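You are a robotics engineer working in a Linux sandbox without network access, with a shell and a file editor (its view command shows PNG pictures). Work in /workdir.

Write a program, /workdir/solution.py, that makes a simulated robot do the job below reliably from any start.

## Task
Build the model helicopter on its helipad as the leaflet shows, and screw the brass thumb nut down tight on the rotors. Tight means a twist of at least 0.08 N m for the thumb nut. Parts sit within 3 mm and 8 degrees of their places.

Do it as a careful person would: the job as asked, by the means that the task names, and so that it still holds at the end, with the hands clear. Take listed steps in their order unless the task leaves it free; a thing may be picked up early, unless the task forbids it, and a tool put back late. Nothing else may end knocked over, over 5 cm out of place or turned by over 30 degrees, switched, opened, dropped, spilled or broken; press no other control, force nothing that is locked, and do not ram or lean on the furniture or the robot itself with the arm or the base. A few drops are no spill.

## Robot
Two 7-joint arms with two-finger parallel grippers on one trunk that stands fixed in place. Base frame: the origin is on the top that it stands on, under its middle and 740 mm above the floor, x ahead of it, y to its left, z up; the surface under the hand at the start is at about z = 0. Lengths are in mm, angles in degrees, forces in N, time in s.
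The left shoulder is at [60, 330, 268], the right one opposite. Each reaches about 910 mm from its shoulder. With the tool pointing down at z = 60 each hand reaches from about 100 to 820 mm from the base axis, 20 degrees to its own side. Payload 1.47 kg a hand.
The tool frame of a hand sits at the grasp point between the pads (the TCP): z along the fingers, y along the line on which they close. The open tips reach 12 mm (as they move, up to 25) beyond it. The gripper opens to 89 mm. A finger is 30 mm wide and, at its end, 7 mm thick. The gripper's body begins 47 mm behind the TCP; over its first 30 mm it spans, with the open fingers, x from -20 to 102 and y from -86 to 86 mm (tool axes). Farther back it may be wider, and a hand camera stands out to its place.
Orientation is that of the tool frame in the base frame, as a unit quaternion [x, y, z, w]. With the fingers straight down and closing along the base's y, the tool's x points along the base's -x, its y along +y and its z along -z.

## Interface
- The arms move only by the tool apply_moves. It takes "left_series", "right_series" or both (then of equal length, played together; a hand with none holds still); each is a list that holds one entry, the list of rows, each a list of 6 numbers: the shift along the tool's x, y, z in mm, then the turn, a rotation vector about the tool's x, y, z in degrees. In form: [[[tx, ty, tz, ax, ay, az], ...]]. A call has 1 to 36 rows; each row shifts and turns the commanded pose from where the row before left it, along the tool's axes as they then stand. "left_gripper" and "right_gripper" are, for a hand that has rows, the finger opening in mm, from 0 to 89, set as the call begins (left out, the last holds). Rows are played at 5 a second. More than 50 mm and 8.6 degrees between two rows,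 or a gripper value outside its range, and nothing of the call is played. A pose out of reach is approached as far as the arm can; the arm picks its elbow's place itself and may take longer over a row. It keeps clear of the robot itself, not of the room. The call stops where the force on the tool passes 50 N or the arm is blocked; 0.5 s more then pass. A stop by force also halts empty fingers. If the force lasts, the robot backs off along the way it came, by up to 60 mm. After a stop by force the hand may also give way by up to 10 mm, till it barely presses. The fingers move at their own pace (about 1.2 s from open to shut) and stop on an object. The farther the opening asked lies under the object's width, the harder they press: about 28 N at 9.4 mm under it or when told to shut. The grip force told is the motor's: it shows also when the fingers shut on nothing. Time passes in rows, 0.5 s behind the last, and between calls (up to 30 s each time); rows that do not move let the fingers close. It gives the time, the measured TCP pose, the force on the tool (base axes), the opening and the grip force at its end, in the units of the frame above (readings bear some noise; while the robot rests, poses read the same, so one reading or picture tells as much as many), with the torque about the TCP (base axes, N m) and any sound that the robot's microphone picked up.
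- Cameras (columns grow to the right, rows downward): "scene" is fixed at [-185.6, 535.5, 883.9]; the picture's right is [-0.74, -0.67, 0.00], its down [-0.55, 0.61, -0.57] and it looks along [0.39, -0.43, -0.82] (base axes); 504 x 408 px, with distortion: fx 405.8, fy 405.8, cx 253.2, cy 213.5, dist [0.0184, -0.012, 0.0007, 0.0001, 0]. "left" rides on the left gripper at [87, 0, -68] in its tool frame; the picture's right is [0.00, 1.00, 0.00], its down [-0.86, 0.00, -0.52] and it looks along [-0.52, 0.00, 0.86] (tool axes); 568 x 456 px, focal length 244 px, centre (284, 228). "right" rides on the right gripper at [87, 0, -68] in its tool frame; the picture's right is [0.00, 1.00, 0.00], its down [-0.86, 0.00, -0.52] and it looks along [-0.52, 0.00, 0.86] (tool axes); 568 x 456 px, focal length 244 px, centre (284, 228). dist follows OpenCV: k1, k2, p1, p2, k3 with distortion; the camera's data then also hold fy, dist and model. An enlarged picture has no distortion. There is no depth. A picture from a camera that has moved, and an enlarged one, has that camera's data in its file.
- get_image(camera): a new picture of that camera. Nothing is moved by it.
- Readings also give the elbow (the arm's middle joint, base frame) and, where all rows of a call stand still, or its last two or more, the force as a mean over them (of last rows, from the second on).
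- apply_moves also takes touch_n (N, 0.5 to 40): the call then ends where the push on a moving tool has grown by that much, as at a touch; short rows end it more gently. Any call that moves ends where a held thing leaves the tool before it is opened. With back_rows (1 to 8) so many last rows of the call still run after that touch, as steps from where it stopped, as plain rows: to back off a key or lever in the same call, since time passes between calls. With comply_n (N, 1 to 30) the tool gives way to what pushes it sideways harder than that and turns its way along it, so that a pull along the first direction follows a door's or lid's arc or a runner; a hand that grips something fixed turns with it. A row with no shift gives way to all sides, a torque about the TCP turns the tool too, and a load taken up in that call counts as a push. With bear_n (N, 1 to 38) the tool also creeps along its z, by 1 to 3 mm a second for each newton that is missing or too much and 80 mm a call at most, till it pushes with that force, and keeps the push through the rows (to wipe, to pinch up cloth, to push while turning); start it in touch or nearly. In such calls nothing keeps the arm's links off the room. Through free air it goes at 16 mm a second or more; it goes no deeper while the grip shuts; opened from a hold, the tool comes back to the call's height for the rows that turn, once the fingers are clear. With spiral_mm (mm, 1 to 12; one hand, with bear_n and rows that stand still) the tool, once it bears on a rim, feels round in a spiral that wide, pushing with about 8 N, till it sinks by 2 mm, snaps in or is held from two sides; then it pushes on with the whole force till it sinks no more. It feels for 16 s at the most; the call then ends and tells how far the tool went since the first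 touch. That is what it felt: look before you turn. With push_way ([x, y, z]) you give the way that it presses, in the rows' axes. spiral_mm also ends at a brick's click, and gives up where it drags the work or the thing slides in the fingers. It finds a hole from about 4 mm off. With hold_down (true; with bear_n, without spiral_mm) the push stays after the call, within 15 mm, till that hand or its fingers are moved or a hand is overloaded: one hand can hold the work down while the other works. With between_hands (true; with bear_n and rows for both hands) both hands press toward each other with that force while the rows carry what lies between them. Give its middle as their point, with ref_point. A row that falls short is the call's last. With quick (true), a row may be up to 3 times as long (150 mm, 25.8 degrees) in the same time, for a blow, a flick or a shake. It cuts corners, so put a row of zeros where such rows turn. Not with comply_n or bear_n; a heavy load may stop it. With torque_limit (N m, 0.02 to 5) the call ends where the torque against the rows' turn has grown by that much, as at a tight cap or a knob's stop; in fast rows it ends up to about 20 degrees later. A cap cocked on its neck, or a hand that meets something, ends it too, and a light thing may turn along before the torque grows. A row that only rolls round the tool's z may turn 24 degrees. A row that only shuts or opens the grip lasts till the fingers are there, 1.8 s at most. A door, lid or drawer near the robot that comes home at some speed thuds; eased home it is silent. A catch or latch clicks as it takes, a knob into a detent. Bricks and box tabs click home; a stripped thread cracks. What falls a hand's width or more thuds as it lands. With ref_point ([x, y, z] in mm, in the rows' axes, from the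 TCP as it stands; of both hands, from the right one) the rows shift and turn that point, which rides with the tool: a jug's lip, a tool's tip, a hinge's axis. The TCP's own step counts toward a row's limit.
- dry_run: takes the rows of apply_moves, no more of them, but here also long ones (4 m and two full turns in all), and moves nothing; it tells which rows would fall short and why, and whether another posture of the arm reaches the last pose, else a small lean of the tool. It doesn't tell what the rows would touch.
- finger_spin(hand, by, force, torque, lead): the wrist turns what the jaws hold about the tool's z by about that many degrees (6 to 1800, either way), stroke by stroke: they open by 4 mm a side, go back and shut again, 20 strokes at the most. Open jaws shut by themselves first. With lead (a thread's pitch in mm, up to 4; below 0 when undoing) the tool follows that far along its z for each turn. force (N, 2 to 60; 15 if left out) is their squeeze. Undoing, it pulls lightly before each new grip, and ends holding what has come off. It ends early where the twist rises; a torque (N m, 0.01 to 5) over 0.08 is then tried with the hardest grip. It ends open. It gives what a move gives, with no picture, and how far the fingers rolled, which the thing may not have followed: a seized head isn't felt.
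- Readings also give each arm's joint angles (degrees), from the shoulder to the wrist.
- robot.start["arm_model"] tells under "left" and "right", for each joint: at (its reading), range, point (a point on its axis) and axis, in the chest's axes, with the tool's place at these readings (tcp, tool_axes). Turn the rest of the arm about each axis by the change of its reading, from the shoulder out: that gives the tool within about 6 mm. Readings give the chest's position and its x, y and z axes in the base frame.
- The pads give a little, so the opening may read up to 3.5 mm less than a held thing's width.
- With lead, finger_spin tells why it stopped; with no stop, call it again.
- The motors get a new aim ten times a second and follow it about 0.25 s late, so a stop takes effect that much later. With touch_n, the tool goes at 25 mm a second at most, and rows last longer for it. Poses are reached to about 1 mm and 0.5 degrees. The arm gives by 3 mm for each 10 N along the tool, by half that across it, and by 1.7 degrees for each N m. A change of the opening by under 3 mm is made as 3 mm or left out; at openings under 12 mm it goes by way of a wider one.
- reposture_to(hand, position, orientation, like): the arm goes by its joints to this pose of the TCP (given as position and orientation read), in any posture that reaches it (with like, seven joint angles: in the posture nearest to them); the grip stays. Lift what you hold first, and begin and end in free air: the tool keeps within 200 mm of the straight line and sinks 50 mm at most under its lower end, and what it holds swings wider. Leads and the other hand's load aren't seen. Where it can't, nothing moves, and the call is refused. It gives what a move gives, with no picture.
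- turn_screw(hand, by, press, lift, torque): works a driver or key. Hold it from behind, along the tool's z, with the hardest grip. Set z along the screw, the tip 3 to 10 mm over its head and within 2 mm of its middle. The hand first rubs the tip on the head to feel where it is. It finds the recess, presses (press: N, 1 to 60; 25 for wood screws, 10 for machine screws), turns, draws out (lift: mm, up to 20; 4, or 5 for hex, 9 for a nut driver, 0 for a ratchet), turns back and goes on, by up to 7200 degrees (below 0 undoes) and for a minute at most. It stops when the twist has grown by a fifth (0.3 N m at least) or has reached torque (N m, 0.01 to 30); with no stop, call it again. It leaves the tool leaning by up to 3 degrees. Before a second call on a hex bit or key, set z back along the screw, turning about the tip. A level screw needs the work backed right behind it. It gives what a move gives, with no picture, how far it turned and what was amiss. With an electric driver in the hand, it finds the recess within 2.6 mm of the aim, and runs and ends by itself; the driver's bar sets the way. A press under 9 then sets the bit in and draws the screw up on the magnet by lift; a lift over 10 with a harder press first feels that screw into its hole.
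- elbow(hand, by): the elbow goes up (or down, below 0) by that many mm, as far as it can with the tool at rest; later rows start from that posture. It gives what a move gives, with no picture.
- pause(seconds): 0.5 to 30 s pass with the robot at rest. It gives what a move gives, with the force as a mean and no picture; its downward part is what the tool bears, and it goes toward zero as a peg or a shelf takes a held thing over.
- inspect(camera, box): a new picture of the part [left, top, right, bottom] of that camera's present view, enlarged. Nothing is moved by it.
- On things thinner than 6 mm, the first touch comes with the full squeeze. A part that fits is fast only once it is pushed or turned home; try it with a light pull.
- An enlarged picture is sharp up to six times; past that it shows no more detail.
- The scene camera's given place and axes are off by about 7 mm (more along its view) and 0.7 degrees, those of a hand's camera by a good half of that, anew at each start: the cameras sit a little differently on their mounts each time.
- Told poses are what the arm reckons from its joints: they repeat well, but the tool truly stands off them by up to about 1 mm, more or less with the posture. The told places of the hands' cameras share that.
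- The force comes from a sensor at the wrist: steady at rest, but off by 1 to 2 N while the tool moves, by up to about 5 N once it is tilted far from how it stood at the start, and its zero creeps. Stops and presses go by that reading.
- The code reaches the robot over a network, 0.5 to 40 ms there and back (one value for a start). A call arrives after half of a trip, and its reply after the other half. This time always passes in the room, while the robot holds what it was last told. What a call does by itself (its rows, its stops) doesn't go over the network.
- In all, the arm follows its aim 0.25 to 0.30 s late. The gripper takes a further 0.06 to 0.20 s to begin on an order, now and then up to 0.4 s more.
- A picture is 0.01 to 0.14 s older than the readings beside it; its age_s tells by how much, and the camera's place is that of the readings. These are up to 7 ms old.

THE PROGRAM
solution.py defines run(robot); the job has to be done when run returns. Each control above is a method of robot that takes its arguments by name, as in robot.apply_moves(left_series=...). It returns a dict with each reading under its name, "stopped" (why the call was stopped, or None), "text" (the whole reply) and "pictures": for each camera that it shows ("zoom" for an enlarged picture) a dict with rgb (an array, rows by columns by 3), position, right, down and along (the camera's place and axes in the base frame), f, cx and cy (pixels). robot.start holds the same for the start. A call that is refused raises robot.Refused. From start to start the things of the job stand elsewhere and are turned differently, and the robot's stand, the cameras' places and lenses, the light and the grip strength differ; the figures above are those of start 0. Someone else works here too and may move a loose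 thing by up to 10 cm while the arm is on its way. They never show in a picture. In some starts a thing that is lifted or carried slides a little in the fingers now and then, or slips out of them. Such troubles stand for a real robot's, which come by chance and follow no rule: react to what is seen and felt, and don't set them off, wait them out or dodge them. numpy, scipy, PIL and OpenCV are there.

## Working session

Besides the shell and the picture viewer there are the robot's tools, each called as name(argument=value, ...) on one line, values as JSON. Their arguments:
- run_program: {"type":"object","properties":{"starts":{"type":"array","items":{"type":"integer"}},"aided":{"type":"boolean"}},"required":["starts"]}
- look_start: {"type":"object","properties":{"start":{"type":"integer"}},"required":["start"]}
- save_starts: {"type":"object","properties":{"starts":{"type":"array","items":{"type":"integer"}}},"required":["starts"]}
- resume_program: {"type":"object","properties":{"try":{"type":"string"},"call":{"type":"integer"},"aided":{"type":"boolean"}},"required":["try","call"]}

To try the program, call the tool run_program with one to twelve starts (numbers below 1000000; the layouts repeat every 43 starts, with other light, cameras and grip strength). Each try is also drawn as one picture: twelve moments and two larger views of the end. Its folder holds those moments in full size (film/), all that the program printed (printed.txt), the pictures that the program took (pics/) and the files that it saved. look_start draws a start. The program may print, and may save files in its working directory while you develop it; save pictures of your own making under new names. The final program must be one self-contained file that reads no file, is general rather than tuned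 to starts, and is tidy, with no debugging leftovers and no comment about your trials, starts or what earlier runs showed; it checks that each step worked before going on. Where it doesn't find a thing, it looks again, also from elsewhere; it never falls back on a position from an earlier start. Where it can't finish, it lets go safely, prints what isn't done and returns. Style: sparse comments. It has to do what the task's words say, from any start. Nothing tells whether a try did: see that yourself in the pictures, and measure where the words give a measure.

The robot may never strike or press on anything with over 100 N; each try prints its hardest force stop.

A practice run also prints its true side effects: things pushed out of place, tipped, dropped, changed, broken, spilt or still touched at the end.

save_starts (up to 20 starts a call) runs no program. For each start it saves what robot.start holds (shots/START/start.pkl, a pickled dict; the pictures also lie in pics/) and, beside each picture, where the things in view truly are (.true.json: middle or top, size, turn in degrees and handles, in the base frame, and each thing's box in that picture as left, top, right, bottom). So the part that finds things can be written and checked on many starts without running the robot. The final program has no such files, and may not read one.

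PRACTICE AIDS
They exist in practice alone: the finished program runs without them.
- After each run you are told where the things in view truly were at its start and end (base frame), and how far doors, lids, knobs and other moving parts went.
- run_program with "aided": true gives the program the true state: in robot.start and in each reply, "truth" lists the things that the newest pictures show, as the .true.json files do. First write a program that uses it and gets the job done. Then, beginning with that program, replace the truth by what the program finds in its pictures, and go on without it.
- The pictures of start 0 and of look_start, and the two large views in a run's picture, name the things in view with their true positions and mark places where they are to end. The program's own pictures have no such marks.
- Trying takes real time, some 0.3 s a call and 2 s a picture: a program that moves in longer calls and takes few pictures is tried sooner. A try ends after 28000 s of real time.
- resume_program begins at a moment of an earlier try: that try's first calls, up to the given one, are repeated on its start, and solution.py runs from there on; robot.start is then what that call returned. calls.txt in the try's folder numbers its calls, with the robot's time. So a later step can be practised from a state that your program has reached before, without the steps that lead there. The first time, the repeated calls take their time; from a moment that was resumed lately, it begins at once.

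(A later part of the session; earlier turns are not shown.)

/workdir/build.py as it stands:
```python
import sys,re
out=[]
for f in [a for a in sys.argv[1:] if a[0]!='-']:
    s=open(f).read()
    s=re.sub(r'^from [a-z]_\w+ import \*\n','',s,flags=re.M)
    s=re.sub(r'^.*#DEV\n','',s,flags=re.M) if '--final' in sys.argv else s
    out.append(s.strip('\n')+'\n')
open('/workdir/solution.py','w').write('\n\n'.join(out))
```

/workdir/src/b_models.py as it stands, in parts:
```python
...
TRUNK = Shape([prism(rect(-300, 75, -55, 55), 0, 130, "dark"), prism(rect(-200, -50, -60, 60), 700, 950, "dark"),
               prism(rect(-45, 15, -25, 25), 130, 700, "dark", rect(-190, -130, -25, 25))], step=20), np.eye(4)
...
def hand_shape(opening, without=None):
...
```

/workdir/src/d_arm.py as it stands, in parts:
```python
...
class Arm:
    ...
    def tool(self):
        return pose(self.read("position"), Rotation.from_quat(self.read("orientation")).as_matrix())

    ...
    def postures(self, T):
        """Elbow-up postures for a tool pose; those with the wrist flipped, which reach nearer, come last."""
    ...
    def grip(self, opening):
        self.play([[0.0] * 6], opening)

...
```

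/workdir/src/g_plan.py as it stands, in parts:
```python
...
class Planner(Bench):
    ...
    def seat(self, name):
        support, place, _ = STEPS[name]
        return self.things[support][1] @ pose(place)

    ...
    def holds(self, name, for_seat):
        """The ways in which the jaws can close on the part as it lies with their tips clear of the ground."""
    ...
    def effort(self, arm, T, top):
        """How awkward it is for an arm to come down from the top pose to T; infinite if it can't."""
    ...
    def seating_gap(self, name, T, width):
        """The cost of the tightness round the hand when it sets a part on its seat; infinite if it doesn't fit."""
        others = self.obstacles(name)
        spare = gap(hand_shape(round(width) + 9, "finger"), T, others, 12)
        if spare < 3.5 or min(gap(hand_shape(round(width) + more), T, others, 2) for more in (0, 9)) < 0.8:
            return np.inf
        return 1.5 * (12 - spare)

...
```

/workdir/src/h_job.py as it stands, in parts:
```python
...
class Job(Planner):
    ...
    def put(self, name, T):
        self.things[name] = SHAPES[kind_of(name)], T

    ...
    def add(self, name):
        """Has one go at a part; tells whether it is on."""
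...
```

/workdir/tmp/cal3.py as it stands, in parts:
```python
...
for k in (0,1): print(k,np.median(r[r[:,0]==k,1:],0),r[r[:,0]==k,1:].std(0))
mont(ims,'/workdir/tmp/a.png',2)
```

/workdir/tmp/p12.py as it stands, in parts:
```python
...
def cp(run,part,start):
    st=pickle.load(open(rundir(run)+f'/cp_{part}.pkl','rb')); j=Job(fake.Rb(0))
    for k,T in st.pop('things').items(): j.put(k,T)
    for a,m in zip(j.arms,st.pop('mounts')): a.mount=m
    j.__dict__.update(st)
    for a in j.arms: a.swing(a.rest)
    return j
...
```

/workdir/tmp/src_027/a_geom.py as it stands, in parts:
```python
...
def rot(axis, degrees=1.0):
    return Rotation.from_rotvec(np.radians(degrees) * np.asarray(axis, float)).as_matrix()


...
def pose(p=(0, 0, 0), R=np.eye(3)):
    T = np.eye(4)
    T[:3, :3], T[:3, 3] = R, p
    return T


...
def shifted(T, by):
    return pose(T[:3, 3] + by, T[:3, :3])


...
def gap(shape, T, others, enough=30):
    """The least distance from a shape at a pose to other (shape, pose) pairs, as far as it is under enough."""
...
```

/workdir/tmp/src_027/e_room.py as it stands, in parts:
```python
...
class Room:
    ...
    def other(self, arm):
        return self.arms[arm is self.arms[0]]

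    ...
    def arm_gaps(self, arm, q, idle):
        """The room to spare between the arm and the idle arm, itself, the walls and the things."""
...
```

View /workdir/runs/041_start42/film.png

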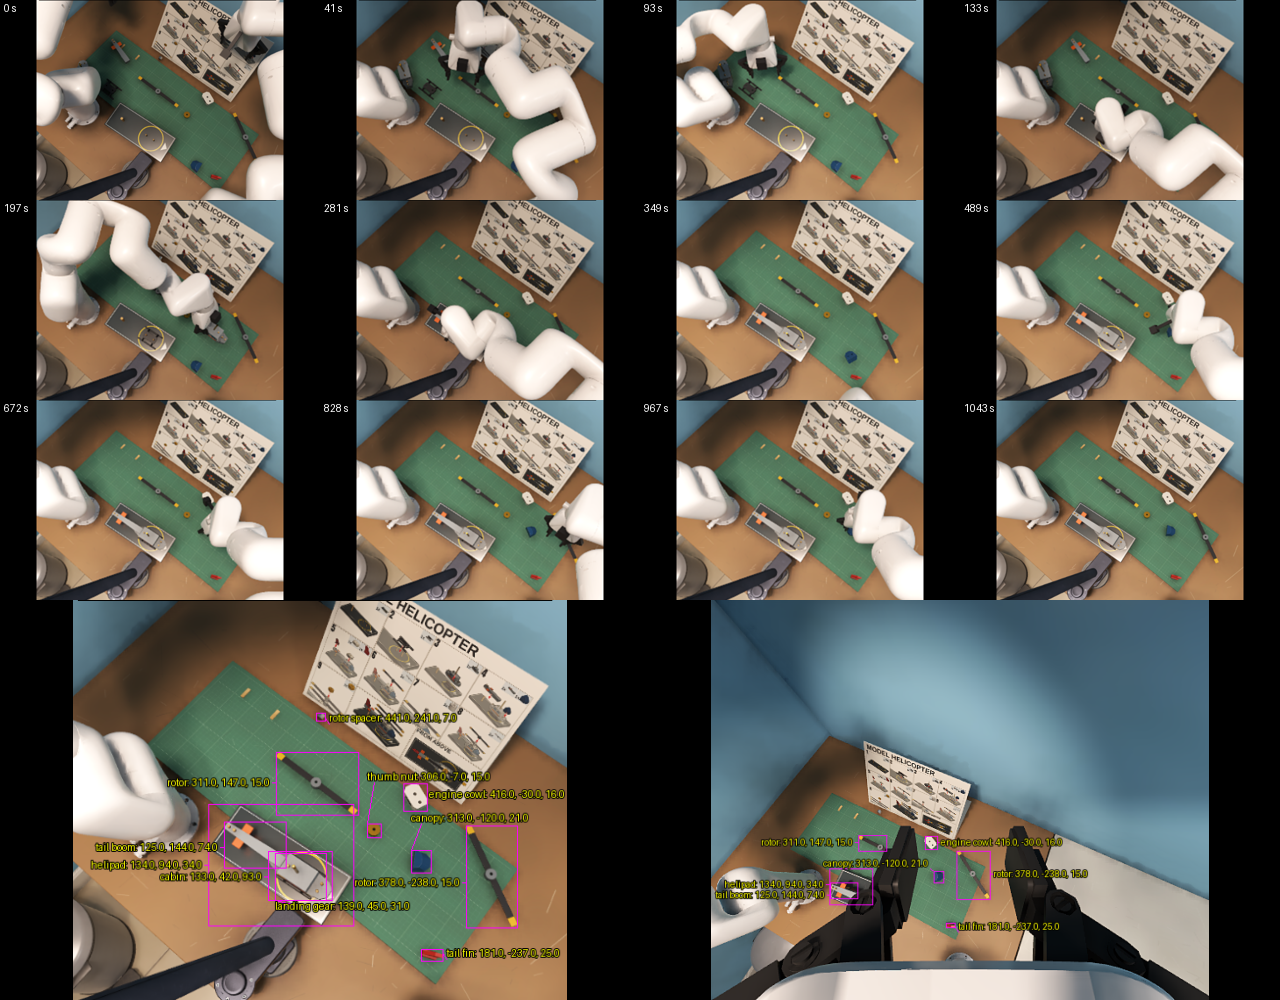

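```bash
cd /workdir && cat tmp/p12.py | head -30; grep -n "TRUNK\|PLINTH\|TABLE" src/b_models.py; ls shots | tr '\n' ' '; ls runs/041_start42
```

```text
import sys; sys.path.insert(0,'/workdir/dev')
from notes import *
def cp(run,part,start):
    st=pickle.load(open(rundir(run)+f'/cp_{part}.pkl','rb')); j=Job(fake.Rb(0))
    for k,T in st.pop('things').items(): j.put(k,T)
    for a,m in zip(j.arms,st.pop('mounts')): a.mount=m
    j.__dict__.update(st)
    for a in j.arms: a.swing(a.rest)
    return j
if __name__=='__main__':
  for run,s in (('033_start12',12),('030_start10',10)):
    j=cp(run,'cowl',s); T=j.things['fin'][1]; print(T[:3,3],rotvec(T),[a.base for a in j.arms],{k:v[1][:2,3] for k,v in j.things.items() if k not in j.built})
    for seat in (True,False):
        t=time.time(); p=j.plan('fin',seat); print(seat,p and desc(j,'fin',p,seat),time.time()-t)
        if p: print(gap(hand_shape(p.opening),p.hold.pick,j.plinths),p.hold.pick[:3,2])
107:TABLE = Shape([prism(rect(-300, 1200, -1200, 1200), -400, 0, "wood")], step=1000), np.eye(4)
108:TRUNK = Shape([prism(rect(-300, 75, -55, 55), 0, 130, "dark"), prism(rect(-200, -50, -60, 60), 700, 950, "dark"),
110:PLINTH = Shape([prism(circle(0, 0, 84), 0, 122, "grey"), prism(circle(0, 0, 64), 122, 290, "grey")], step=12)
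0 1 10 11 2 3 4 5 6 7 8 9 calls.txt
cp_boom.pkl
cp_cabin.pkl
cp_gear.pkl
cp_helipad.pkl
film
film.png
log.txt
n
pics
printed.txt
solution.py
```

save_starts(starts=[42])

```text
shots/42: start.pkl, pics/000_scene.true.json, pics/000_right.true.json, pics/000_left.true.json
```

```bash
cd /workdir && sed -n 105,110p src/b_models.py; cat > tmp/q4.py <<'EOF'
import sys; sys.path[:0]=['/workdir/dev','/workdir/tmp']
from p12 import *
j=cp('041_start42','boom',42)
print([a.base for a in j.arms], j.seat('canopy')[:3,3])
j.put('canopy',pose((313,-120,8),rot(Z,-60)))
j.memory={}
seen=set()
for h in j.holds('canopy',True):
    key=(tuple(h.grip.axis),tuple(h.tool[:3,:3].round(1).flat))
    if key in seen: continue
    seen.add(key)
    T=j.seat('canopy')@h.tool; top=shifted(T,j.seat('canopy')[:3,2]*69)
    out=f"c{h.cost:.0f} ax{h.grip.axis} x{T[:3,0].round(1)} z{T[:3,2].round(1)} seatgap {j.seating_gap('canopy',T,h.grip.width):.0f} trunk {gap(hand_shape(50),T,[TRUNK],60):.0f}"
    for a in j.arms:
        qs=list(a.postures(T)); out+=f" | {a.side[0]} {len(qs)} "+' '.join(str(j.arm_gaps(a,q,j.other(a).rest).round().astype(int)) for q in qs[:1])+f" e{j.effort(a,T,top):.0f}"
    print(out)
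EOF
python tmp/q4.py; python - <<'EOF'
import cv2,numpy as np,glob
fs=sorted(glob.glob('/workdir/runs/041_start42/n/*_0.jpg'))
import subprocess
EOF
grep -n "pad\|sits" runs/041_start42/log.txt | head -20
```

```text
TABLE = Shape([prism(rect(-300, 1200, -1200, 1200), -400, 0, "wood")], step=1000), np.eye(4)
TRUNK = Shape([prism(rect(-300, 75, -55, 55), 0, 130, "dark"), prism(rect(-200, -50, -60, 60), 700, 950, "dark"),
               prism(rect(-45, 15, -25, 25), 130, 700, "dark", rect(-190, -130, -25, 25))], step=20), np.eye(4)
PLINTH = Shape([prism(circle(0, 0, 84), 0, 122, "grey"), prism(circle(0, 0, 64), 122, 290, "grey")], step=12)
[array([ 59.8, 329.9, 268. ]), array([  59.8, -330.1,  268. ])] [141.86  -5.21  55.67]
c1 ax[0. 1. 0.] x[-0.1  1.  -0. ] z[ 0.1  0.  -1. ] seatgap inf trunk -6 | l 2 [ 83 185 151 264  45] e36 | r 4 [148 164 228 450  45] e2
c1 ax[0. 1. 0.] x[ 0.1 -1.   0. ] z[ 0.1  0.  -1. ] seatgap inf trunk -6 | l 5 [147 177 228 283  45] e1 | r 3 [183 126 165 458  45] e10
c1 ax[1. 0. 0.] x[1.  0.1 0.1] z[ 0.1  0.  -1. ] seatgap inf trunk 22 | l 5 [170 177 192 282  46] e1 | r 5 [182 164 198 424  46] e2
c1 ax[1. 0. 0.] x[-1.  -0.1 -0.1] z[ 0.1  0.  -1. ] seatgap inf trunk -4 | l 5 [170 177 205 282  46] e1 | r 5 [182 164 198 450  46] e2
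c25 ax[1. 0. 0.] x[1.  0.1 0.3] z[ 0.3  0.  -1. ] seatgap inf trunk 14 | l 5 [156 181 181 284  47] e1 | r 5 [176 160 187 441  47] e2
c25 ax[1. 0. 0.] x[ 1.   0.1 -0.1] z[-0.1 -0.  -1. ] seatgap inf trunk 33 | l 5 [186 166 202 284  47] e1 | r 5 [190 162 208 410  47] e2
c25 ax[1. 0. 0.] x[-1.  -0.1  0.1] z[-0.1 -0.  -1. ] seatgap inf trunk 13 | l 5 [183 166 194 284  47] e1 | r 5 [190 162 188 434  47] e2
c25 ax[1. 0. 0.] x[-1.  -0.1 -0.3] z[ 0.3  0.  -1. ] seatgap inf trunk -21 | l 5 [156 181 214 284  47] e1 | r 5 [176 160 209 473  47] e2
c28 ax[0. 1. 0.] x[-0.1  1.   0.2] z[ 0.1  0.2 -1. ] seatgap inf trunk -5 | l 2 [ 43 199 130 273  47] e36 | r 4 [157 118 222 452  47] e8
c28 ax[0. 1. 0.] x[-0.1  1.  -0.2] z[ 0.1 -0.2 -1. ] seatgap inf trunk -8 | l 4 [201  96 169 266  46] e19 | r 4 [139 204 230 453  46] e1
c28 ax[0. 1. 0.] x[ 0.1 -1.   0.2] z[ 0.1 -0.2 -1. ] seatgap inf trunk -8 | l 5 [153 130 222 261  46] e6 | r 2 [ 49 189 135 460  46] e36
c28 ax[0. 1. 0.] x[ 0.1 -1.  -0.2] z[ 0.1  0.2 -1. ] seatgap inf trunk -5 | l 5 [135 210 229 308  47] e1 | r 3 [214  87 171 457  47] e8
c41 ax[1. 0. 0.] x[0.9 0.1 0.4] z[ 0.4  0.  -0.9] seatgap inf trunk 4 | l 4 [146 191 171 293  11] einf | r 4 [173 163 177 464  11] einf
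c41 ax[1. 0. 0.] x[ 1.   0.1 -0.2] z[-0.2 -0.  -1. ] seatgap inf trunk 37 | l 4 [194 165 211 292  41] e1 | r 5 [195 171 215 394  41] e1
c41 ax[1. 0. 0.] x[-1.  -0.1  0.2] z[-0.2 -0.  -1. ] seatgap inf trunk 25 | l 4 [184 165 183 292  41] e1 | r 5 [195 171 177 412  41] e1
c41 ax[1. 0. 0.] x[-0.9 -0.1 -0.4] z[ 0.4  0.  -0.9] seatgap inf trunk -41 | l 4 [146 191 220 293  11] einf | r 4 [173 163 217 487  11] einf
c51 ax[0. 1. 0.] x[-0.1  0.9  0.3] z[ 0.1  0.3 -0.9] seatgap inf trunk -4 | l 2 [ 13 218 109 280  34] einf | r 1 [172  94 164 450  59] e37
c51 ax[0. 1. 0.] x[-0.1  0.9 -0.3] z[ 0.1 -0.3 -0.9] seatgap inf trunk -8 | l 3 [222  94 177 241  40] e11 | r 4 [ 97 230 227 456  40] e1
c51 ax[0. 1. 0.] x[ 0.1 -0.9  0.3] z[ 0.1 -0.3 -0.9] seatgap inf trunk -8 | l 3 [165  94 211 241  40] e11 | r 2 [  9 206 115 461  40] e47
c51 ax[0. 1. 0.] x[ 0.1 -0.9 -0.3] z[ 0.1  0.3 -0.9] seatgap inf trunk -4 | l 5 [ 95 235 221 310  59] e1 | r 2 [197  94 185 450  59] e37
c63 ax[1. 0. 0.] x[0.8 0.1 0.6] z[ 0.6  0.1 -0.8] seatgap inf trunk -9 | l 4 [143 205 161 304 -36] einf | r 3 [177 171 166 488 -36] einf
c63 ax[1. 0. 0.] x[-0.9 -0.1  0.4] z[-0.4 -0.  -0.9] seatgap inf trunk 34 | l 4 [189 173 173 305  55] e1 | r 4 [202 185 166 373  55] e1
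c66 ax[1. 0. 0.] x[ 0.9  0.1 -0.4] z[-0.4 -0.  -0.9] seatgap inf trunk 34 | l 4 [204 174 214 305  55] e1 | r 4 [202 185 219 372  55] e1
c66 ax[1. 0. 0.] x[-0.8 -0.1 -0.6] z[ 0.6  0.1 -0.8] seatgap inf trunk -53 | l 4 [143 205 224 304 -37] einf | r 3 [177 171 219 489 -36] einf
4:checkpoint helipad 74.0 cpu 21
12:#6 pad  s0.82 c0.00 n1248 d[-0.8  0.2 -0.4] r[-0.2 -0.1 -0.3]
14:#8 pad  s0.81 c0.00 n1986 [0.82, 0.8] d[-0.1  0.1  0.4] r[ 0.1  0.  -0. ]
17:#9 pad  s0.80 c0.00 n1160 d[ 0.6 -0.4 -0.7] r[-0.1 -0.1  0.2]
18:#10 sits 0.93 gear s0.69 c0.62 n406 d[ 0.2 -0.   0.2] r[ 0.1  1.  -0.3]
32:#19 pad  s0.81 c0.00 n484 d[ 0.7 -0.1  0.4] r[0.2 0.3 0.2]
34:#21 pad  s0.83 c0.00 n760 [0.81, 0.86] d[-0.2 -0.3  0.3] r[ 0.1  0.  -0.1]
37:#22 pad  s0.86 c0.00 n348 d[ 0.3  0.4 -0.6] r[-0.2 -0.1  0.1]
38:#23 sits 1.09 cabin s0.81 c0.74 n399 d[-0.2 -0.1  0.6] r[ 0.1 -0.2 -0.1]
46:#28 pad  s0.74 c0.00 n355 d[-0.4 -0.3  0.3] r[ 0.1 -0.  -0.1]
48:#30 pad  s0.78 c0.00 n687 [0.75, 0.82] d[-0.1 -0.2 -0.2] r[ 0.1  0.  -0. ]
51:#31 pad  s0.75 c0.00 n475 d[0.7 0.8 0.2] r[-0.1  0.   0.1]
52:#32 sits 1.23 boom s0.92 c0.83 n359 d[-0.1  0.5  0.2] r[ 0.   0.2 -0. ]
```

```bash
cd /workdir && ls && wc -l src/*.py && cat mk.sh && cat tmp/q4.py && cat tmp/p12.py
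```

```text
build.py
dev
lib0.py
log.txt
mk.sh
mont.py
pics
runs
shots
solution.py
src
start0
t1.py
t2.py
t2b.py
t2c.py
t3.py
t4.py
t5.py
tmp
   194 src/a_geom.py
   133 src/b_models.py
   150 src/c_vision.py
   215 src/d_arm.py
   148 src/e_room.py
   330 src/f_find.py
   234 src/g_plan.py
   662 src/h_job.py
    19 src/mont.py
  2085 total
#!/bin/sh
cd /workdir
if [ "$1" = final ]; then python build.py src/[a-h]_*.py --final; else python build.py src/[a-g]_*.py dev/debug.py src/h_job.py; fi
python -m py_compile solution.py && rm -rf __pycache__
import sys; sys.path[:0]=['/workdir/dev','/workdir/tmp']
from p12 import *
j=cp('041_start42','boom',42)
print([a.base for a in j.arms], j.seat('canopy')[:3,3])
j.put('canopy',pose((313,-120,8),rot(Z,-60)))
j.memory={}
seen=set()
for h in j.holds('canopy',True):
    key=(tuple(h.grip.axis),tuple(h.tool[:3,:3].round(1).flat))
    if key in seen: continue
    seen.add(key)
    T=j.seat('canopy')@h.tool; top=shifted(T,j.seat('canopy')[:3,2]*69)
    out=f"c{h.cost:.0f} ax{h.grip.axis} x{T[:3,0].round(1)} z{T[:3,2].round(1)} seatgap {j.seating_gap('canopy',T,h.grip.width):.0f} trunk {gap(hand_shape(50),T,[TRUNK],60):.0f}"
    for a in j.arms:
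        qs=list(a.postures(T)); out+=f" | {a.side[0]} {len(qs)} "+' '.join(str(j.arm_gaps(a,q,j.other(a).rest).round().astype(int)) for q in qs[:1])+f" e{j.effort(a,T,top):.0f}"
    print(out)
import sys; sys.path.insert(0,'/workdir/dev')
from notes import *
def cp(run,part,start):
    st=pickle.load(open(rundir(run)+f'/cp_{part}.pkl','rb')); j=Job(fake.Rb(0))
    for k,T in st.pop('things').items(): j.put(k,T)
    for a,m in zip(j.arms,st.pop('mounts')): a.mount=m
    j.__dict__.update(st)
    for a in j.arms: a.swing(a.rest)
    return j
if __name__=='__main__':
  for run,s in (('033_start12',12),('030_start10',10)):
    j=cp(run,'cowl',s); T=j.things['fin'][1]; print(T[:3,3],rotvec(T),[a.base for a in j.arms],{k:v[1][:2,3] for k,v in j.things.items() if k not in j.built})
    for seat in (True,False):
        t=time.time(); p=j.plan('fin',seat); print(seat,p and desc(j,'fin',p,seat),time.time()-t)
        if p: print(gap(hand_shape(p.opening),p.hold.pick,j.plinths),p.hold.pick[:3,2])
```

```bash
cd /workdir && cat src/e_room.py src/g_plan.py
```

```text
from d_arm import *


# The room kept, on the way through the air, in the order of Room.spare.
MARGINS = (12, 10, 10, 8, 12, 18)


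def ball_gap(a, b):
    return (np.linalg.norm(a[:, None, :3] - b[:, :3], axis=2) - a[:, None, 3] - b[:, 3]).min()


def sighting(point, distance, yaw, lean, aside=0):
    """A tool pose from which the camera has the point in the field that the hand leaves free."""
    R = rot(Z, yaw) @ rot(Y, lean) @ DOWN
    return pose(point - R @ (rot(X, aside) @ rot(Y, -15) @ Z * distance + CAMERA[:3, 3]), R)


class Room:
    """What stands where, and how the arms get about without meeting it."""

    def __init__(self, robot):
        readings = dict(robot.start)
        self.arms = [Arm(robot, side, readings) for side in ("left", "right")]
        self.things, self.plinths = {}, [(PLINTH, pose(arm.base * (1, 1, 0))) for arm in self.arms]
        self.wall = max(510, np.max(self.arms[0].balls(self.arms[0].joints) @ (0, 1, 0, 1)) + 10)
        self.back, self.floor = 640, 122
        self.chance = np.random.default_rng(0)

    def other(self, arm):
        return self.arms[arm is self.arms[0]]

    def standing(self, *without):
        return [thing for name, thing in self.things.items() if name not in without]

    def obstacles(self, *without):
        return [TABLE, TRUNK] + self.plinths + self.standing(*without)

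    def arm_gaps(self, arm, q, idle):
        """The room to spare between the arm and the idle arm, itself, the walls and the things."""
        own, other = arm.balls(q), self.other(arm).balls(idle)
        things = min(np.min(shape.distance(apply(inv(T), own[9:21, :3])) - own[9:21, 3])
                     for shape, T in [TABLE, TRUNK] + self.standing())
        return np.array([min(ball_gap(own[9:], other[3:]), ball_gap(own[9:21], other[:3])),
                         min(ball_gap(own[15:], own[3:9]), ball_gap(own[15:21], own[:3])),
                         ball_gap(own[11:15], own[23:]), np.min((self.back, self.wall) - own[3:, :2] - own[3:, 3:]),
                         things])

    def posture(self, arm, T, near=None):
        """A clear posture for a tool pose, or None; with near, one that follows on from those joint angles."""
        options = arm.postures(T) if near is None else (arm.solve(T, near, held) for held in (2, None))
        idle = self.other(arm).rest
        return next((q for q in options if q is not None and self.arm_gaps(arm, q, idle).min() > 15), None)

    def hand_gap(self, T, opening, load, enough=30):
        """The room to spare round a hand and its load on their way through the air."""
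        bodies = [(hand_shape(round(opening)), T)] + ([(load[0], T @ load[1])] if load else [])
        return min(min(gap(shape, P, self.obstacles(), enough), apply(P, shape.points)[:, 2].min() - self.floor + 18)
                   for shape, P in bodies)

    def spare(self, arm, q):
        return np.r_[self.arm_gaps(arm, q, self.other(arm).joints), self.hand_gap(arm.forward(q)[0], arm.width, arm.load)]

    def stops(self, arm, start, q):
        """Postures that a way might lead through: the two ends, these raised, and others round its middle."""
        middle = np.r_[(start[0] + q[0]) / 2, -25, 0, 105, (start[4] + q[4]) / 2, 100, (start[6] + q[6]) / 2]
        raised = [arm.solve(shifted(arm.forward(end)[0], Z * by), end) for end in (start, q) for by in (70, 160)]
        yield [start, q, arm.rest, middle] + [stop for stop in raised if stop is not None]
        for wider in (0.5, 1, 1.5):
            stops = start + self.chance.uniform(0, 1, (60, 1)) * (q - start)
            stops += wider * self.chance.normal(0, (30, 20, 30, 20, 30, 25, 0), stops.shape)
            stops = np.clip(stops, arm.range[:, 0] + 12, arm.range[:, 1] - 12)
            yield [stop for stop in stops if 30 < stop[3] < 165 and np.all(arm.forward(stop)[1][3:, ::2] > (0, 250))]

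    def route(self, arm, q):
        """The stops on the shortest clear way to a posture."""
        def clear(joints):
            needed = [spare + 0.2 * np.abs(joints - end).max() for end, spare in ends]
            return np.all(self.spare(arm, joints) >= np.min([MARGINS, *needed], 0))

        @functools.lru_cache(maxsize=None)
        def passable(i, j):
            shares = np.linspace(0, 1, int(np.abs(stops[j] - stops[i]).max() / 6) + 3)[1:-1]
            return all(clear(stops[i] + (stops[j] - stops[i]) * share) for share in self.chance.permutation(shares))

        ends, stops = [(end, self.spare(arm, end) - 4) for end in (arm.joints, q)], []
        for more in self.stops(arm, arm.joints, q):
            stops += filter(clear, more)
            lengths = np.abs(np.array(stops)[:, None] - stops).max(2) + 50
            for _ in range(400):
                after, way = dijkstra(lengths, indices=1, return_predecessors=True)[1], [0]
                while after[way[-1]] >= 0:
                    way.append(after[way[-1]])
                if way[-1] != 1:
                    break
                blocked = next((leg for leg in zip(way, way[1:]) if not passable(*sorted(leg))), None)
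                if blocked is None:
                    return [stops[i] for i in way[1:-1]]
                lengths[blocked] = lengths[blocked[::-1]] = 0
        raise NoWay(f"no clear way for the {arm.side} arm")

    def travel(self, arm, q, goal=None):
        for stop in self.route(arm, q):
            arm.swing(stop)
        arm.swing(q, goal)

    def retire(self, arm):
        if np.abs(arm.joints - arm.rest)[[1, 3]].max() > 8:
            self.travel(arm, arm.rest)

    def go(self, arm, T, q):
        self.retire(self.other(arm))
        self.travel(arm, q, T)

    def in_sight(self, arm, q, pts, without):
        """The share of the points that no arm or thing hides from the camera."""
        eye = apply(arm.forward(q)[0], CAMERA[:3, 3])
        balls = np.vstack([arm.balls(q)[:18], self.other(arm).balls(self.other(arm).rest)])
        t = np.clip((balls[:, :3] - eye) @ (pts - eye).T / np.sum((pts - eye) ** 2, 1), 0, 1)
        hidden = (np.linalg.norm(eye + t[..., None] * (pts - eye) - balls[:, None, :3], axis=2) < balls[:, 3:]).any(0)
        for shape, T in self.standing("board", *without):
            hidden |= shape.hides(apply(inv(T), pts), apply(inv(T), eye))
        return 1 - hidden.mean()

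    def observe(self, pts, name=None, earlier=(), arms=None, leans=(15, 0, -12, 35), yaws=range(0, 360, 45)):
        """A view of some points, taken from a direction well apart from those of the earlier views."""
        middle = (pts.min(0) + pts.max(0)) / 2
        distance = np.clip(2 * np.linalg.norm(pts - middle, axis=1).max(), 225, 330)
        options = []
        for arm, yaw, lean, aside in itertools.product(arms or self.arms, yaws, leans, (0, -22, 22)):
            T = sighting(middle, distance, yaw, lean, aside)
            apart = min([angle(apply(T, CAMERA[:3, 3]) - middle, view.eye - middle) for view in earlier] + [38])
            way = np.linalg.norm(T[:3, 3] - arm.tool[:3, 3]) + np.linalg.norm(rotvec(arm.tool.T @ T))
            options.append((way + 25 * (38 - apart) + 2 * abs(aside) + 2 * abs(lean - 8), len(options), arm, T))
        found = []
        for cost, index, arm, T in sorted(options):
            if found and cost > min(found)[0] or len(found) > 15:
                break
            q = self.posture(arm, T) if self.hand_gap(T, arm.width, arm.load) > 20 else None
            if q is not None:
                cost += 300 * (q[5] < 0) + 1500 * (1 - self.in_sight(arm, q, pts[::len(pts) // 40 + 1], [name]))
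                found.append((cost + 0.5 * np.abs(q - arm.joints).max(), index, arm, T, q))
        for _, _, arm, T, q in sorted(found):
            try:
                self.go(arm, T, q)
                return arm.look(pts, 25)
            except Trouble:
                continue
        raise Trouble("no place to look from")
from f_find import *

# In the leaflet's order: each part's support, its seat on that, and how far the pins or the mast reach into it.
STEPS = {"gear": ("helipad", (50, 0, 18), 17), "cabin": ("helipad", (53, 0, 33), 9), "boom": ("cabin", (-102, 0, 24), 9),
         "canopy": ("cabin", (47, 0, 16), 9), "cowl": ("cabin", (-7, 0, 42), 68), "fin": ("boom", (-54.5, 0, 15), 9),
         "rotor": ("cabin", (-3, 0, 58), 52), "spacer": ("cabin", (-3, 0, 72), 38),
         "second rotor": ("cabin", (-3, 0, 84), 26), "nut": ("cabin", (-3, 0, 104.4), 5.6)}

# A grip closes along an axis on a patch that is given by its middle and half sizes.
Grip = collections.namedtuple("Grip", "axis middle half width cost")
GRIPS = {"gear": [Grip(X, (0, 0, 11), (0, 9, 4), 54, 0), Grip(Y, (0, 0, 3.5), (12, 0, 1), 56, 20)]
         + [Grip(Y, (x, y, 3.5), (4, 0, 1), 6, 45) for x in (-37, 37) for y in (-25, 25)],
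         "cabin": [Grip(Y, (18, 0, 31), (10, 0, 9), 44, 0), Grip(Y, (-24, 0, 31), (10, 0, 9), 44, 5),
                   Grip(X, (-3, 0, 38), (0, 12, 3), 64, 40)],
         "boom": [Grip(Y, (46, 0, 8), (10, 0, 5), 22, 0), Grip(Y, (10, 0, 8), (12, 0, 5), 21, 15),
                  Grip(Z, (8, 0, 7.5), (12, 8, 0), 15, 20), Grip(Z, (-27, 17, 11), (8, 6, 0), 3, 40),
                  Grip(Z, (-27, -17, 11), (8, 6, 0), 3, 40)],
         "canopy": [Grip(Y, (0, 0, 7), (12, 0, 4), 41.5, 0), Grip(X, (0, 0, 7), (0, 8, 4), 34, 0)],
         "fin": [Grip(Y, (3, 0, 7), (11, 0, 4), 14, 0), Grip(Y, (-3, 0, 25), (7, 0, 6), 6, 15),
                 Grip(rot(Y, -10.3) @ X, (2, 0, 10), (0, 3, 7), 29.7, 25), Grip(Z, (-7, 0, 16.5), (4, 3, 0), 33, 45)],
         "cowl": [Grip(Y, (0, 0, 10), (12, 0, 5), 34, 0), Grip(X, (0, 0, 10), (0, 9, 5), 52, 8)],
         "rotor": [Grip(Y, (0, 0, 8), (0, 0, 5), 22, 0), Grip(Z, (0, 0, 7), (7, 7, 0), 14, 10),
                   Grip(Z, (31, 0, 9.5), (10, 5, 0), 3, 30), Grip(Z, (-31, 0, 9.5), (10, 5, 0), 3, 30)],
         "spacer": [Grip(rot(Z, a) @ Y, (0, 0, 7), (0, 0, 4), 16, 0) for a in range(0, 180, 15)],
         "nut": [Grip(rot(Z, a) @ Y, (0, 0, 8.5), (0, 0, 3.5), 25.5, 0) for a in range(0, 180, 15)]}

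# pick is the tool's pose in the room, tool its pose on the part once the jaws are shut.
Hold = collections.namedtuple("Hold", "cost grip pick tool")
Plan = collections.namedtuple("Plan", "cost name for_seat arm hold opening goal", defaults=[None] * 6)


@functools.lru_cache(maxsize=None)
def hand_corners(width):
    """The outermost points of the hand while it lets go of something."""
    pts = np.vstack([hand_shape(width + more).points for more in (0, 6)])
    return pts[ConvexHull(pts).vertices]


def by_pose(method):
    """Remembers a planner's answers for poses that are much the same."""
    def remembered(self, key, T, *more):
        entry = method, key, *np.round(T[:3, :3] * 40).flat, *np.round(T[:3, 3] / 15)
        if entry not in self.memory:
            self.memory[entry] = method(self, key, T, *more)
        return self.memory[entry]
    return remembered


class Planner(Bench):
    """Chooses the arm and the hold for a part, and where to set it down if it can't go straight on."""

    def __init__(self, robot):
        super().__init__(robot)
        self.memory, self.spots, self.setbacks = {}, [], []

    def seat(self, name):
        support, place, _ = STEPS[name]
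        return self.things[support][1] @ pose(place)

    def hindrances(self, name):
        return self.standing(name, "board") + self.plinths + [TRUNK]

    def holds(self, name, for_seat):
        """The ways in which the jaws can close on the part as it lies with their tips clear of the ground."""
        T, found = self.things[name][1], []
        tips = np.array([(side, 0, depth) for side in (0, -4, 4, -8, 8, -11, 11) for depth in np.arange(-3, 12, 0.75)])
        for grip in (grip for grip in GRIPS[kind_of(name)] if grip.cost <= 40 or not for_seat):
            patch = np.unique(list(itertools.product(*np.linspace(-1, 1, 5) * np.array(grip.half)[:, None])), axis=0)
            corners = tips[:, None] + [(x, y * (grip.width / 2 + t), 0) for x in range(-15, 16, 5) for y in (-1, 1)
                                       for t in (0, 7)]
            down = X if grip.axis[2] > 0.9 else unit(grip.axis * grip.axis[2] - Z)
            for y, turn, roll in itertools.product((grip.axis, -grip.axis), range(0, 360, 10), (0, -12, 12)):
                z = rot(y, turn) @ down
                if (T[:3, :3] @ z)[2] > -0.5 or for_seat and z[2] > -0.8:
                    continue
                R = np.c_[np.cross(y, z), y, z]
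                taken = T[:3, :3] @ R @ rot(X, roll)
                world = apply(T, grip.middle) + corners @ taken.T
                fits = np.min(world[..., 2] - self.ground(world, -2), 1) > 1.3
                if for_seat:
                    fits &= np.min(grip.middle[2] + corners @ R[2], 1) > 1.5
                across = (patch @ R)[None] - tips[:, None]
                cover = np.mean((np.abs(across[..., 0]) < 13) & (across[..., 2] < -0.4), 1)
                cost = grip.cost + 60 * (1 - cover) + np.abs(tips[:, 0]) + 0.3 * tips[:, 2] + 3 * abs(roll)
                cost += 0.012 * angle(taken[:, 2], -Z) ** 2 + 0.35 * angle(taken[:, 1] * (1, 1, 0), taken[:, 1])
                cost += 0.5 * angle(z, -Z) * for_seat
                cost += 200 * np.maximum(0, 0.35 - cover)
                cost[~fits | (cover < (0.35 if for_seat else 0.15))] = np.inf
                cheapest = cost.reshape(7, -1).argmin(1) + np.arange(7) * len(tips) // 7
                for k in {*cheapest, *(cheapest - 4)[cheapest % 20 >= 4], *(cheapest - 10)[cheapest % 20 >= 10]}:
                    if np.isfinite(cost[k]):
                        tcp = tips[k] - Z * fingertip(grip.width)
                        found.append(Hold(cost[k], grip, pose(apply(T, grip.middle) + taken @ tcp, taken),
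                                          pose(grip.middle + R @ tcp, R)))
        return sorted(found, key=lambda hold: hold.cost)

    def hover(self, T, way, least, load=None):
        """The pose back along a way from T at which the hand is high enough to travel."""
        lowest = apply(T, hand_shape(20).points)[:, 2].min()
        if load:
            lowest = min(lowest, apply(T @ load[1], load[0].points)[:, 2].min())
        return shifted(T, way * least + Z * max(0, self.floor + 4 - lowest - way[2] * least))

    @by_pose
    def effort(self, arm, T, top):
        """How awkward it is for an arm to come down from the top pose to T; infinite if it can't."""
        q = self.posture(arm, T)
        if q is None or self.posture(arm, top, q) is None:
            return np.inf
        leeway = np.minimum(q - arm.range[:, 0], arm.range[:, 1] - q)
        spare = self.arm_gaps(arm, q, self.other(arm).rest).min()
        far = np.linalg.norm((T[:3, 3] - arm.base)[:2])
        failed = [inv(T) @ other for by, other in self.setbacks if by is arm]
        cost = 70 * sum(np.linalg.norm(rotvec(D)) < 20 and np.linalg.norm(D[:3, 3]) < 30 for D in failed)
        return cost + 30 * (q[5] < 0) + np.sum(np.maximum(0, 22 - leeway)) + 0.6 * max(0, 40 - spare) + abs(far - 380) / 30

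    def opening_for(self, name, hold, top):
        """The cost of the tightness round a part, and how wide to open for it."""
        part, others, width = [self.things[name]], self.hindrances(name), round(hold.grip.width)
        solid, best = part + [TABLE, self.things["board"]], (np.inf, None)
        way = [hold.pick @ pose(-Z * back) for back in (0, 12, 30, 50)] + [top]
        if any(gap(hand_shape(width), shifted(hold.pick, Z * up), others, 2) < 1.5 for up in (0, 35, 70, 105)):
            return best
        for more in (16, 10, 6):
            hand, spare = hand_shape(width + more), 12
            if 1.5 * (16 - more) >= best[0] or gap(hand_shape(width + more, "finger"), hold.pick, solid, 4) < 3.5:
                continue
            for T in way:
                spare = gap(hand, T, others, spare)
                if spare < 1.5 or gap(hand, T, solid, 2) < 1:
                    break
            else:
                best = min(best, (0.3 * (12 - spare) ** 2 + 1.5 * (16 - more), width + more))
        return best

    def seating_gap(self, name, T, width):
        """The cost of the tightness round the hand when it sets a part on its seat; infinite if it doesn't fit."""
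        others = self.obstacles(name)
        spare = gap(hand_shape(round(width) + 9, "finger"), T, others, 12)
        if spare < 3.5 or min(gap(hand_shape(round(width) + more), T, others, 2) for more in (0, 9)) < 0.8:
            return np.inf
        return 1.5 * (12 - spare)

    def seating(self, name, arm, hold):
        """The cheapest of the seat's equal poses for this arm and hold, with its cost."""
        seat, options = self.seat(name), [(np.inf, 0, None)]
        for S in likenesses(kind_of(name)):
            T = seat @ S @ hold.tool
            cost = self.effort(arm, T, shifted(T, seat[:3, 2] * (STEPS[name][2] + 60)))
            if name == "nut" and np.isfinite(cost):
                cost += sum(min(40, self.effort(arm, R, R)) for R in (T @ pose(R=rot(Z, by)) for by in (-60, 60))) / 2
            options.append((cost, len(options), S))
        best = np.inf, None
        for cost, _, S in sorted(options):
            if cost < best[0]:
                cost += self.seating_gap(name, seat @ S @ hold.tool, hold.grip.width)
                best = min(best, (cost, S), key=lambda option: option[0])
        return best

    def reach(self, poses, opening, without):
        """The handiest arm and pose, out of some poses, for an open hand that comes from above."""
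        self.memory, options = {}, []
        for T in poses:
            spare = gap(hand_shape(round(opening)), T, self.obstacles(*without), 12)
            options += [(self.effort(arm, T, shifted(T, Z * 70)) - spare, len(options) + i, arm, T)
                        for i, arm in enumerate(self.arms) if spare > 2]
        if not options or np.isinf(min(options)[0]):
            raise Trouble(f"no hand can get to the {without[0]}")
        return min(options)[2:]

    def free_spots(self, name, count=4):
        """Open places on the board, in easy reach."""
        B, shape = self.things["board"][1], SHAPES[kind_of(name)]
        spots = apply(B, [(x, y, 8) for x in range(-90, 101, 20) for y in range(-330, 331, 20)])
        room = np.min([s.distance(apply(inv(T), spots + 8 * Z)) for s, T in self.standing(name, "board")], 0)
        room = np.minimum(room, np.linalg.norm(spots - apply(B, (95, 257, 8)), axis=1) - 35)
        merit = np.minimum(room, 90 + shape.radius / 3) - 0.12 * np.abs(spots[:, 1]) - 0.2 * np.abs(spots[:, 0] - 350)
        for _ in range(count):
            spot = spots[merit.argmax()]
            merit[np.linalg.norm(spots - spot, axis=1) < 90] = -np.inf
            yield spot

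    def releases(self, name, tool, width):
        """The costs of letting a held part go in each attitude, and the heights at which to do it."""
        balance = Balance(kind_of(name))
        lean = np.degrees(np.arccos(np.clip(balance.ups @ -tool[:3, 2], -1, 1)))
        drop = np.maximum(0, 1.5 - np.min(apply(tool, hand_corners(round(width))) @ balance.ups.T, 0) - balance.depth)
        cost = 0.008 * (lean ** 2 + balance.fall ** 2) + 0.3 * balance.fall + 4 * drop + 4 * np.maximum(0, 13 - balance.margin)
        cost += 1.5 * balance.tilt + 60 * (balance.tilt > 10)
        return np.where((lean < 76) & (drop < 20), cost, np.inf), balance.depth + drop

    def setting_down(self, name, arm, tool, width):
        """The cheapest pose on the board in which this arm can let the part go, with its cost."""
        shape, others, best = SHAPES[kind_of(name)], self.hindrances(name), (np.inf, None)
        costs, heights = self.releases(name, tool, width)
        for k in np.argsort(costs)[:2]:
            cost, P = costs[k], pose(Z * heights[k], swing(Balance(kind_of(name)).ups[k], Z))
            ahead = (P @ tool)[:3, 0] + 2 * (P @ tool)[:3, 2]
            P = pose(R=rot(Z, -np.degrees(np.arctan2(ahead[1], ahead[0])))) @ P
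            for (rank, spot), yaw in itertools.product(enumerate(self.spots), range(0, 360, 30)):
                goal = pose(spot, rot(Z, yaw)) @ P
                T = goal @ tool
                total = cost + 4 * rank
                if total < best[0]:
                    total += self.effort(arm, T, self.hover(T, -T[:3, 2], 30))
                if total < best[0] and self.clearance(shape, goal, -15) > -0.5 and gap(shape, goal, others, 30) > 25:
                    spare = min(gap(hand_shape(round(width) + 10), T @ pose(-Z * back), others, 20) for back in (0, 30))
                    if spare > 10 and total + 20 - spare < best[0]:
                        best = total + 20 - spare, goal
        return best

    def plan(self, name, for_seat):
        """The best way to take a part to its seat, or else to a free place; its cost is infinite if there is none."""
        self.memory, self.spots = {}, list(self.free_spots(name))
        holds = self.holds(name, for_seat)
        ahead = [0 if for_seat else self.releases(name, hold.tool, hold.grip.width)[0].min() for hold in holds]
        best, complete = Plan(np.inf), 0
        for least, hold in sorted(zip(ahead, holds), key=lambda pair: pair[0] + pair[1].cost):
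            if least + hold.cost + 8 >= best.cost or complete > 40:
                break
            top = self.hover(hold.pick, -hold.pick[:3, 2], 50)
            efforts = {arm: self.effort(arm, hold.pick, top) for arm in self.arms}
            if least + hold.cost + min(efforts.values()) >= best.cost:
                continue
            tightness, opening = self.opening_for(name, hold, top)
            for arm, effort in efforts.items():
                cost = hold.cost + tightness + effort
                if least + cost < best.cost:
                    more, goal = (self.seating(name, arm, hold) if for_seat else
                                  self.setting_down(name, arm, hold.tool, hold.grip.width))
                    complete += goal is not None
                    if cost + more < best.cost:
                        best = Plan(cost + more, name, for_seat, arm, hold, opening, goal)
        return best
```

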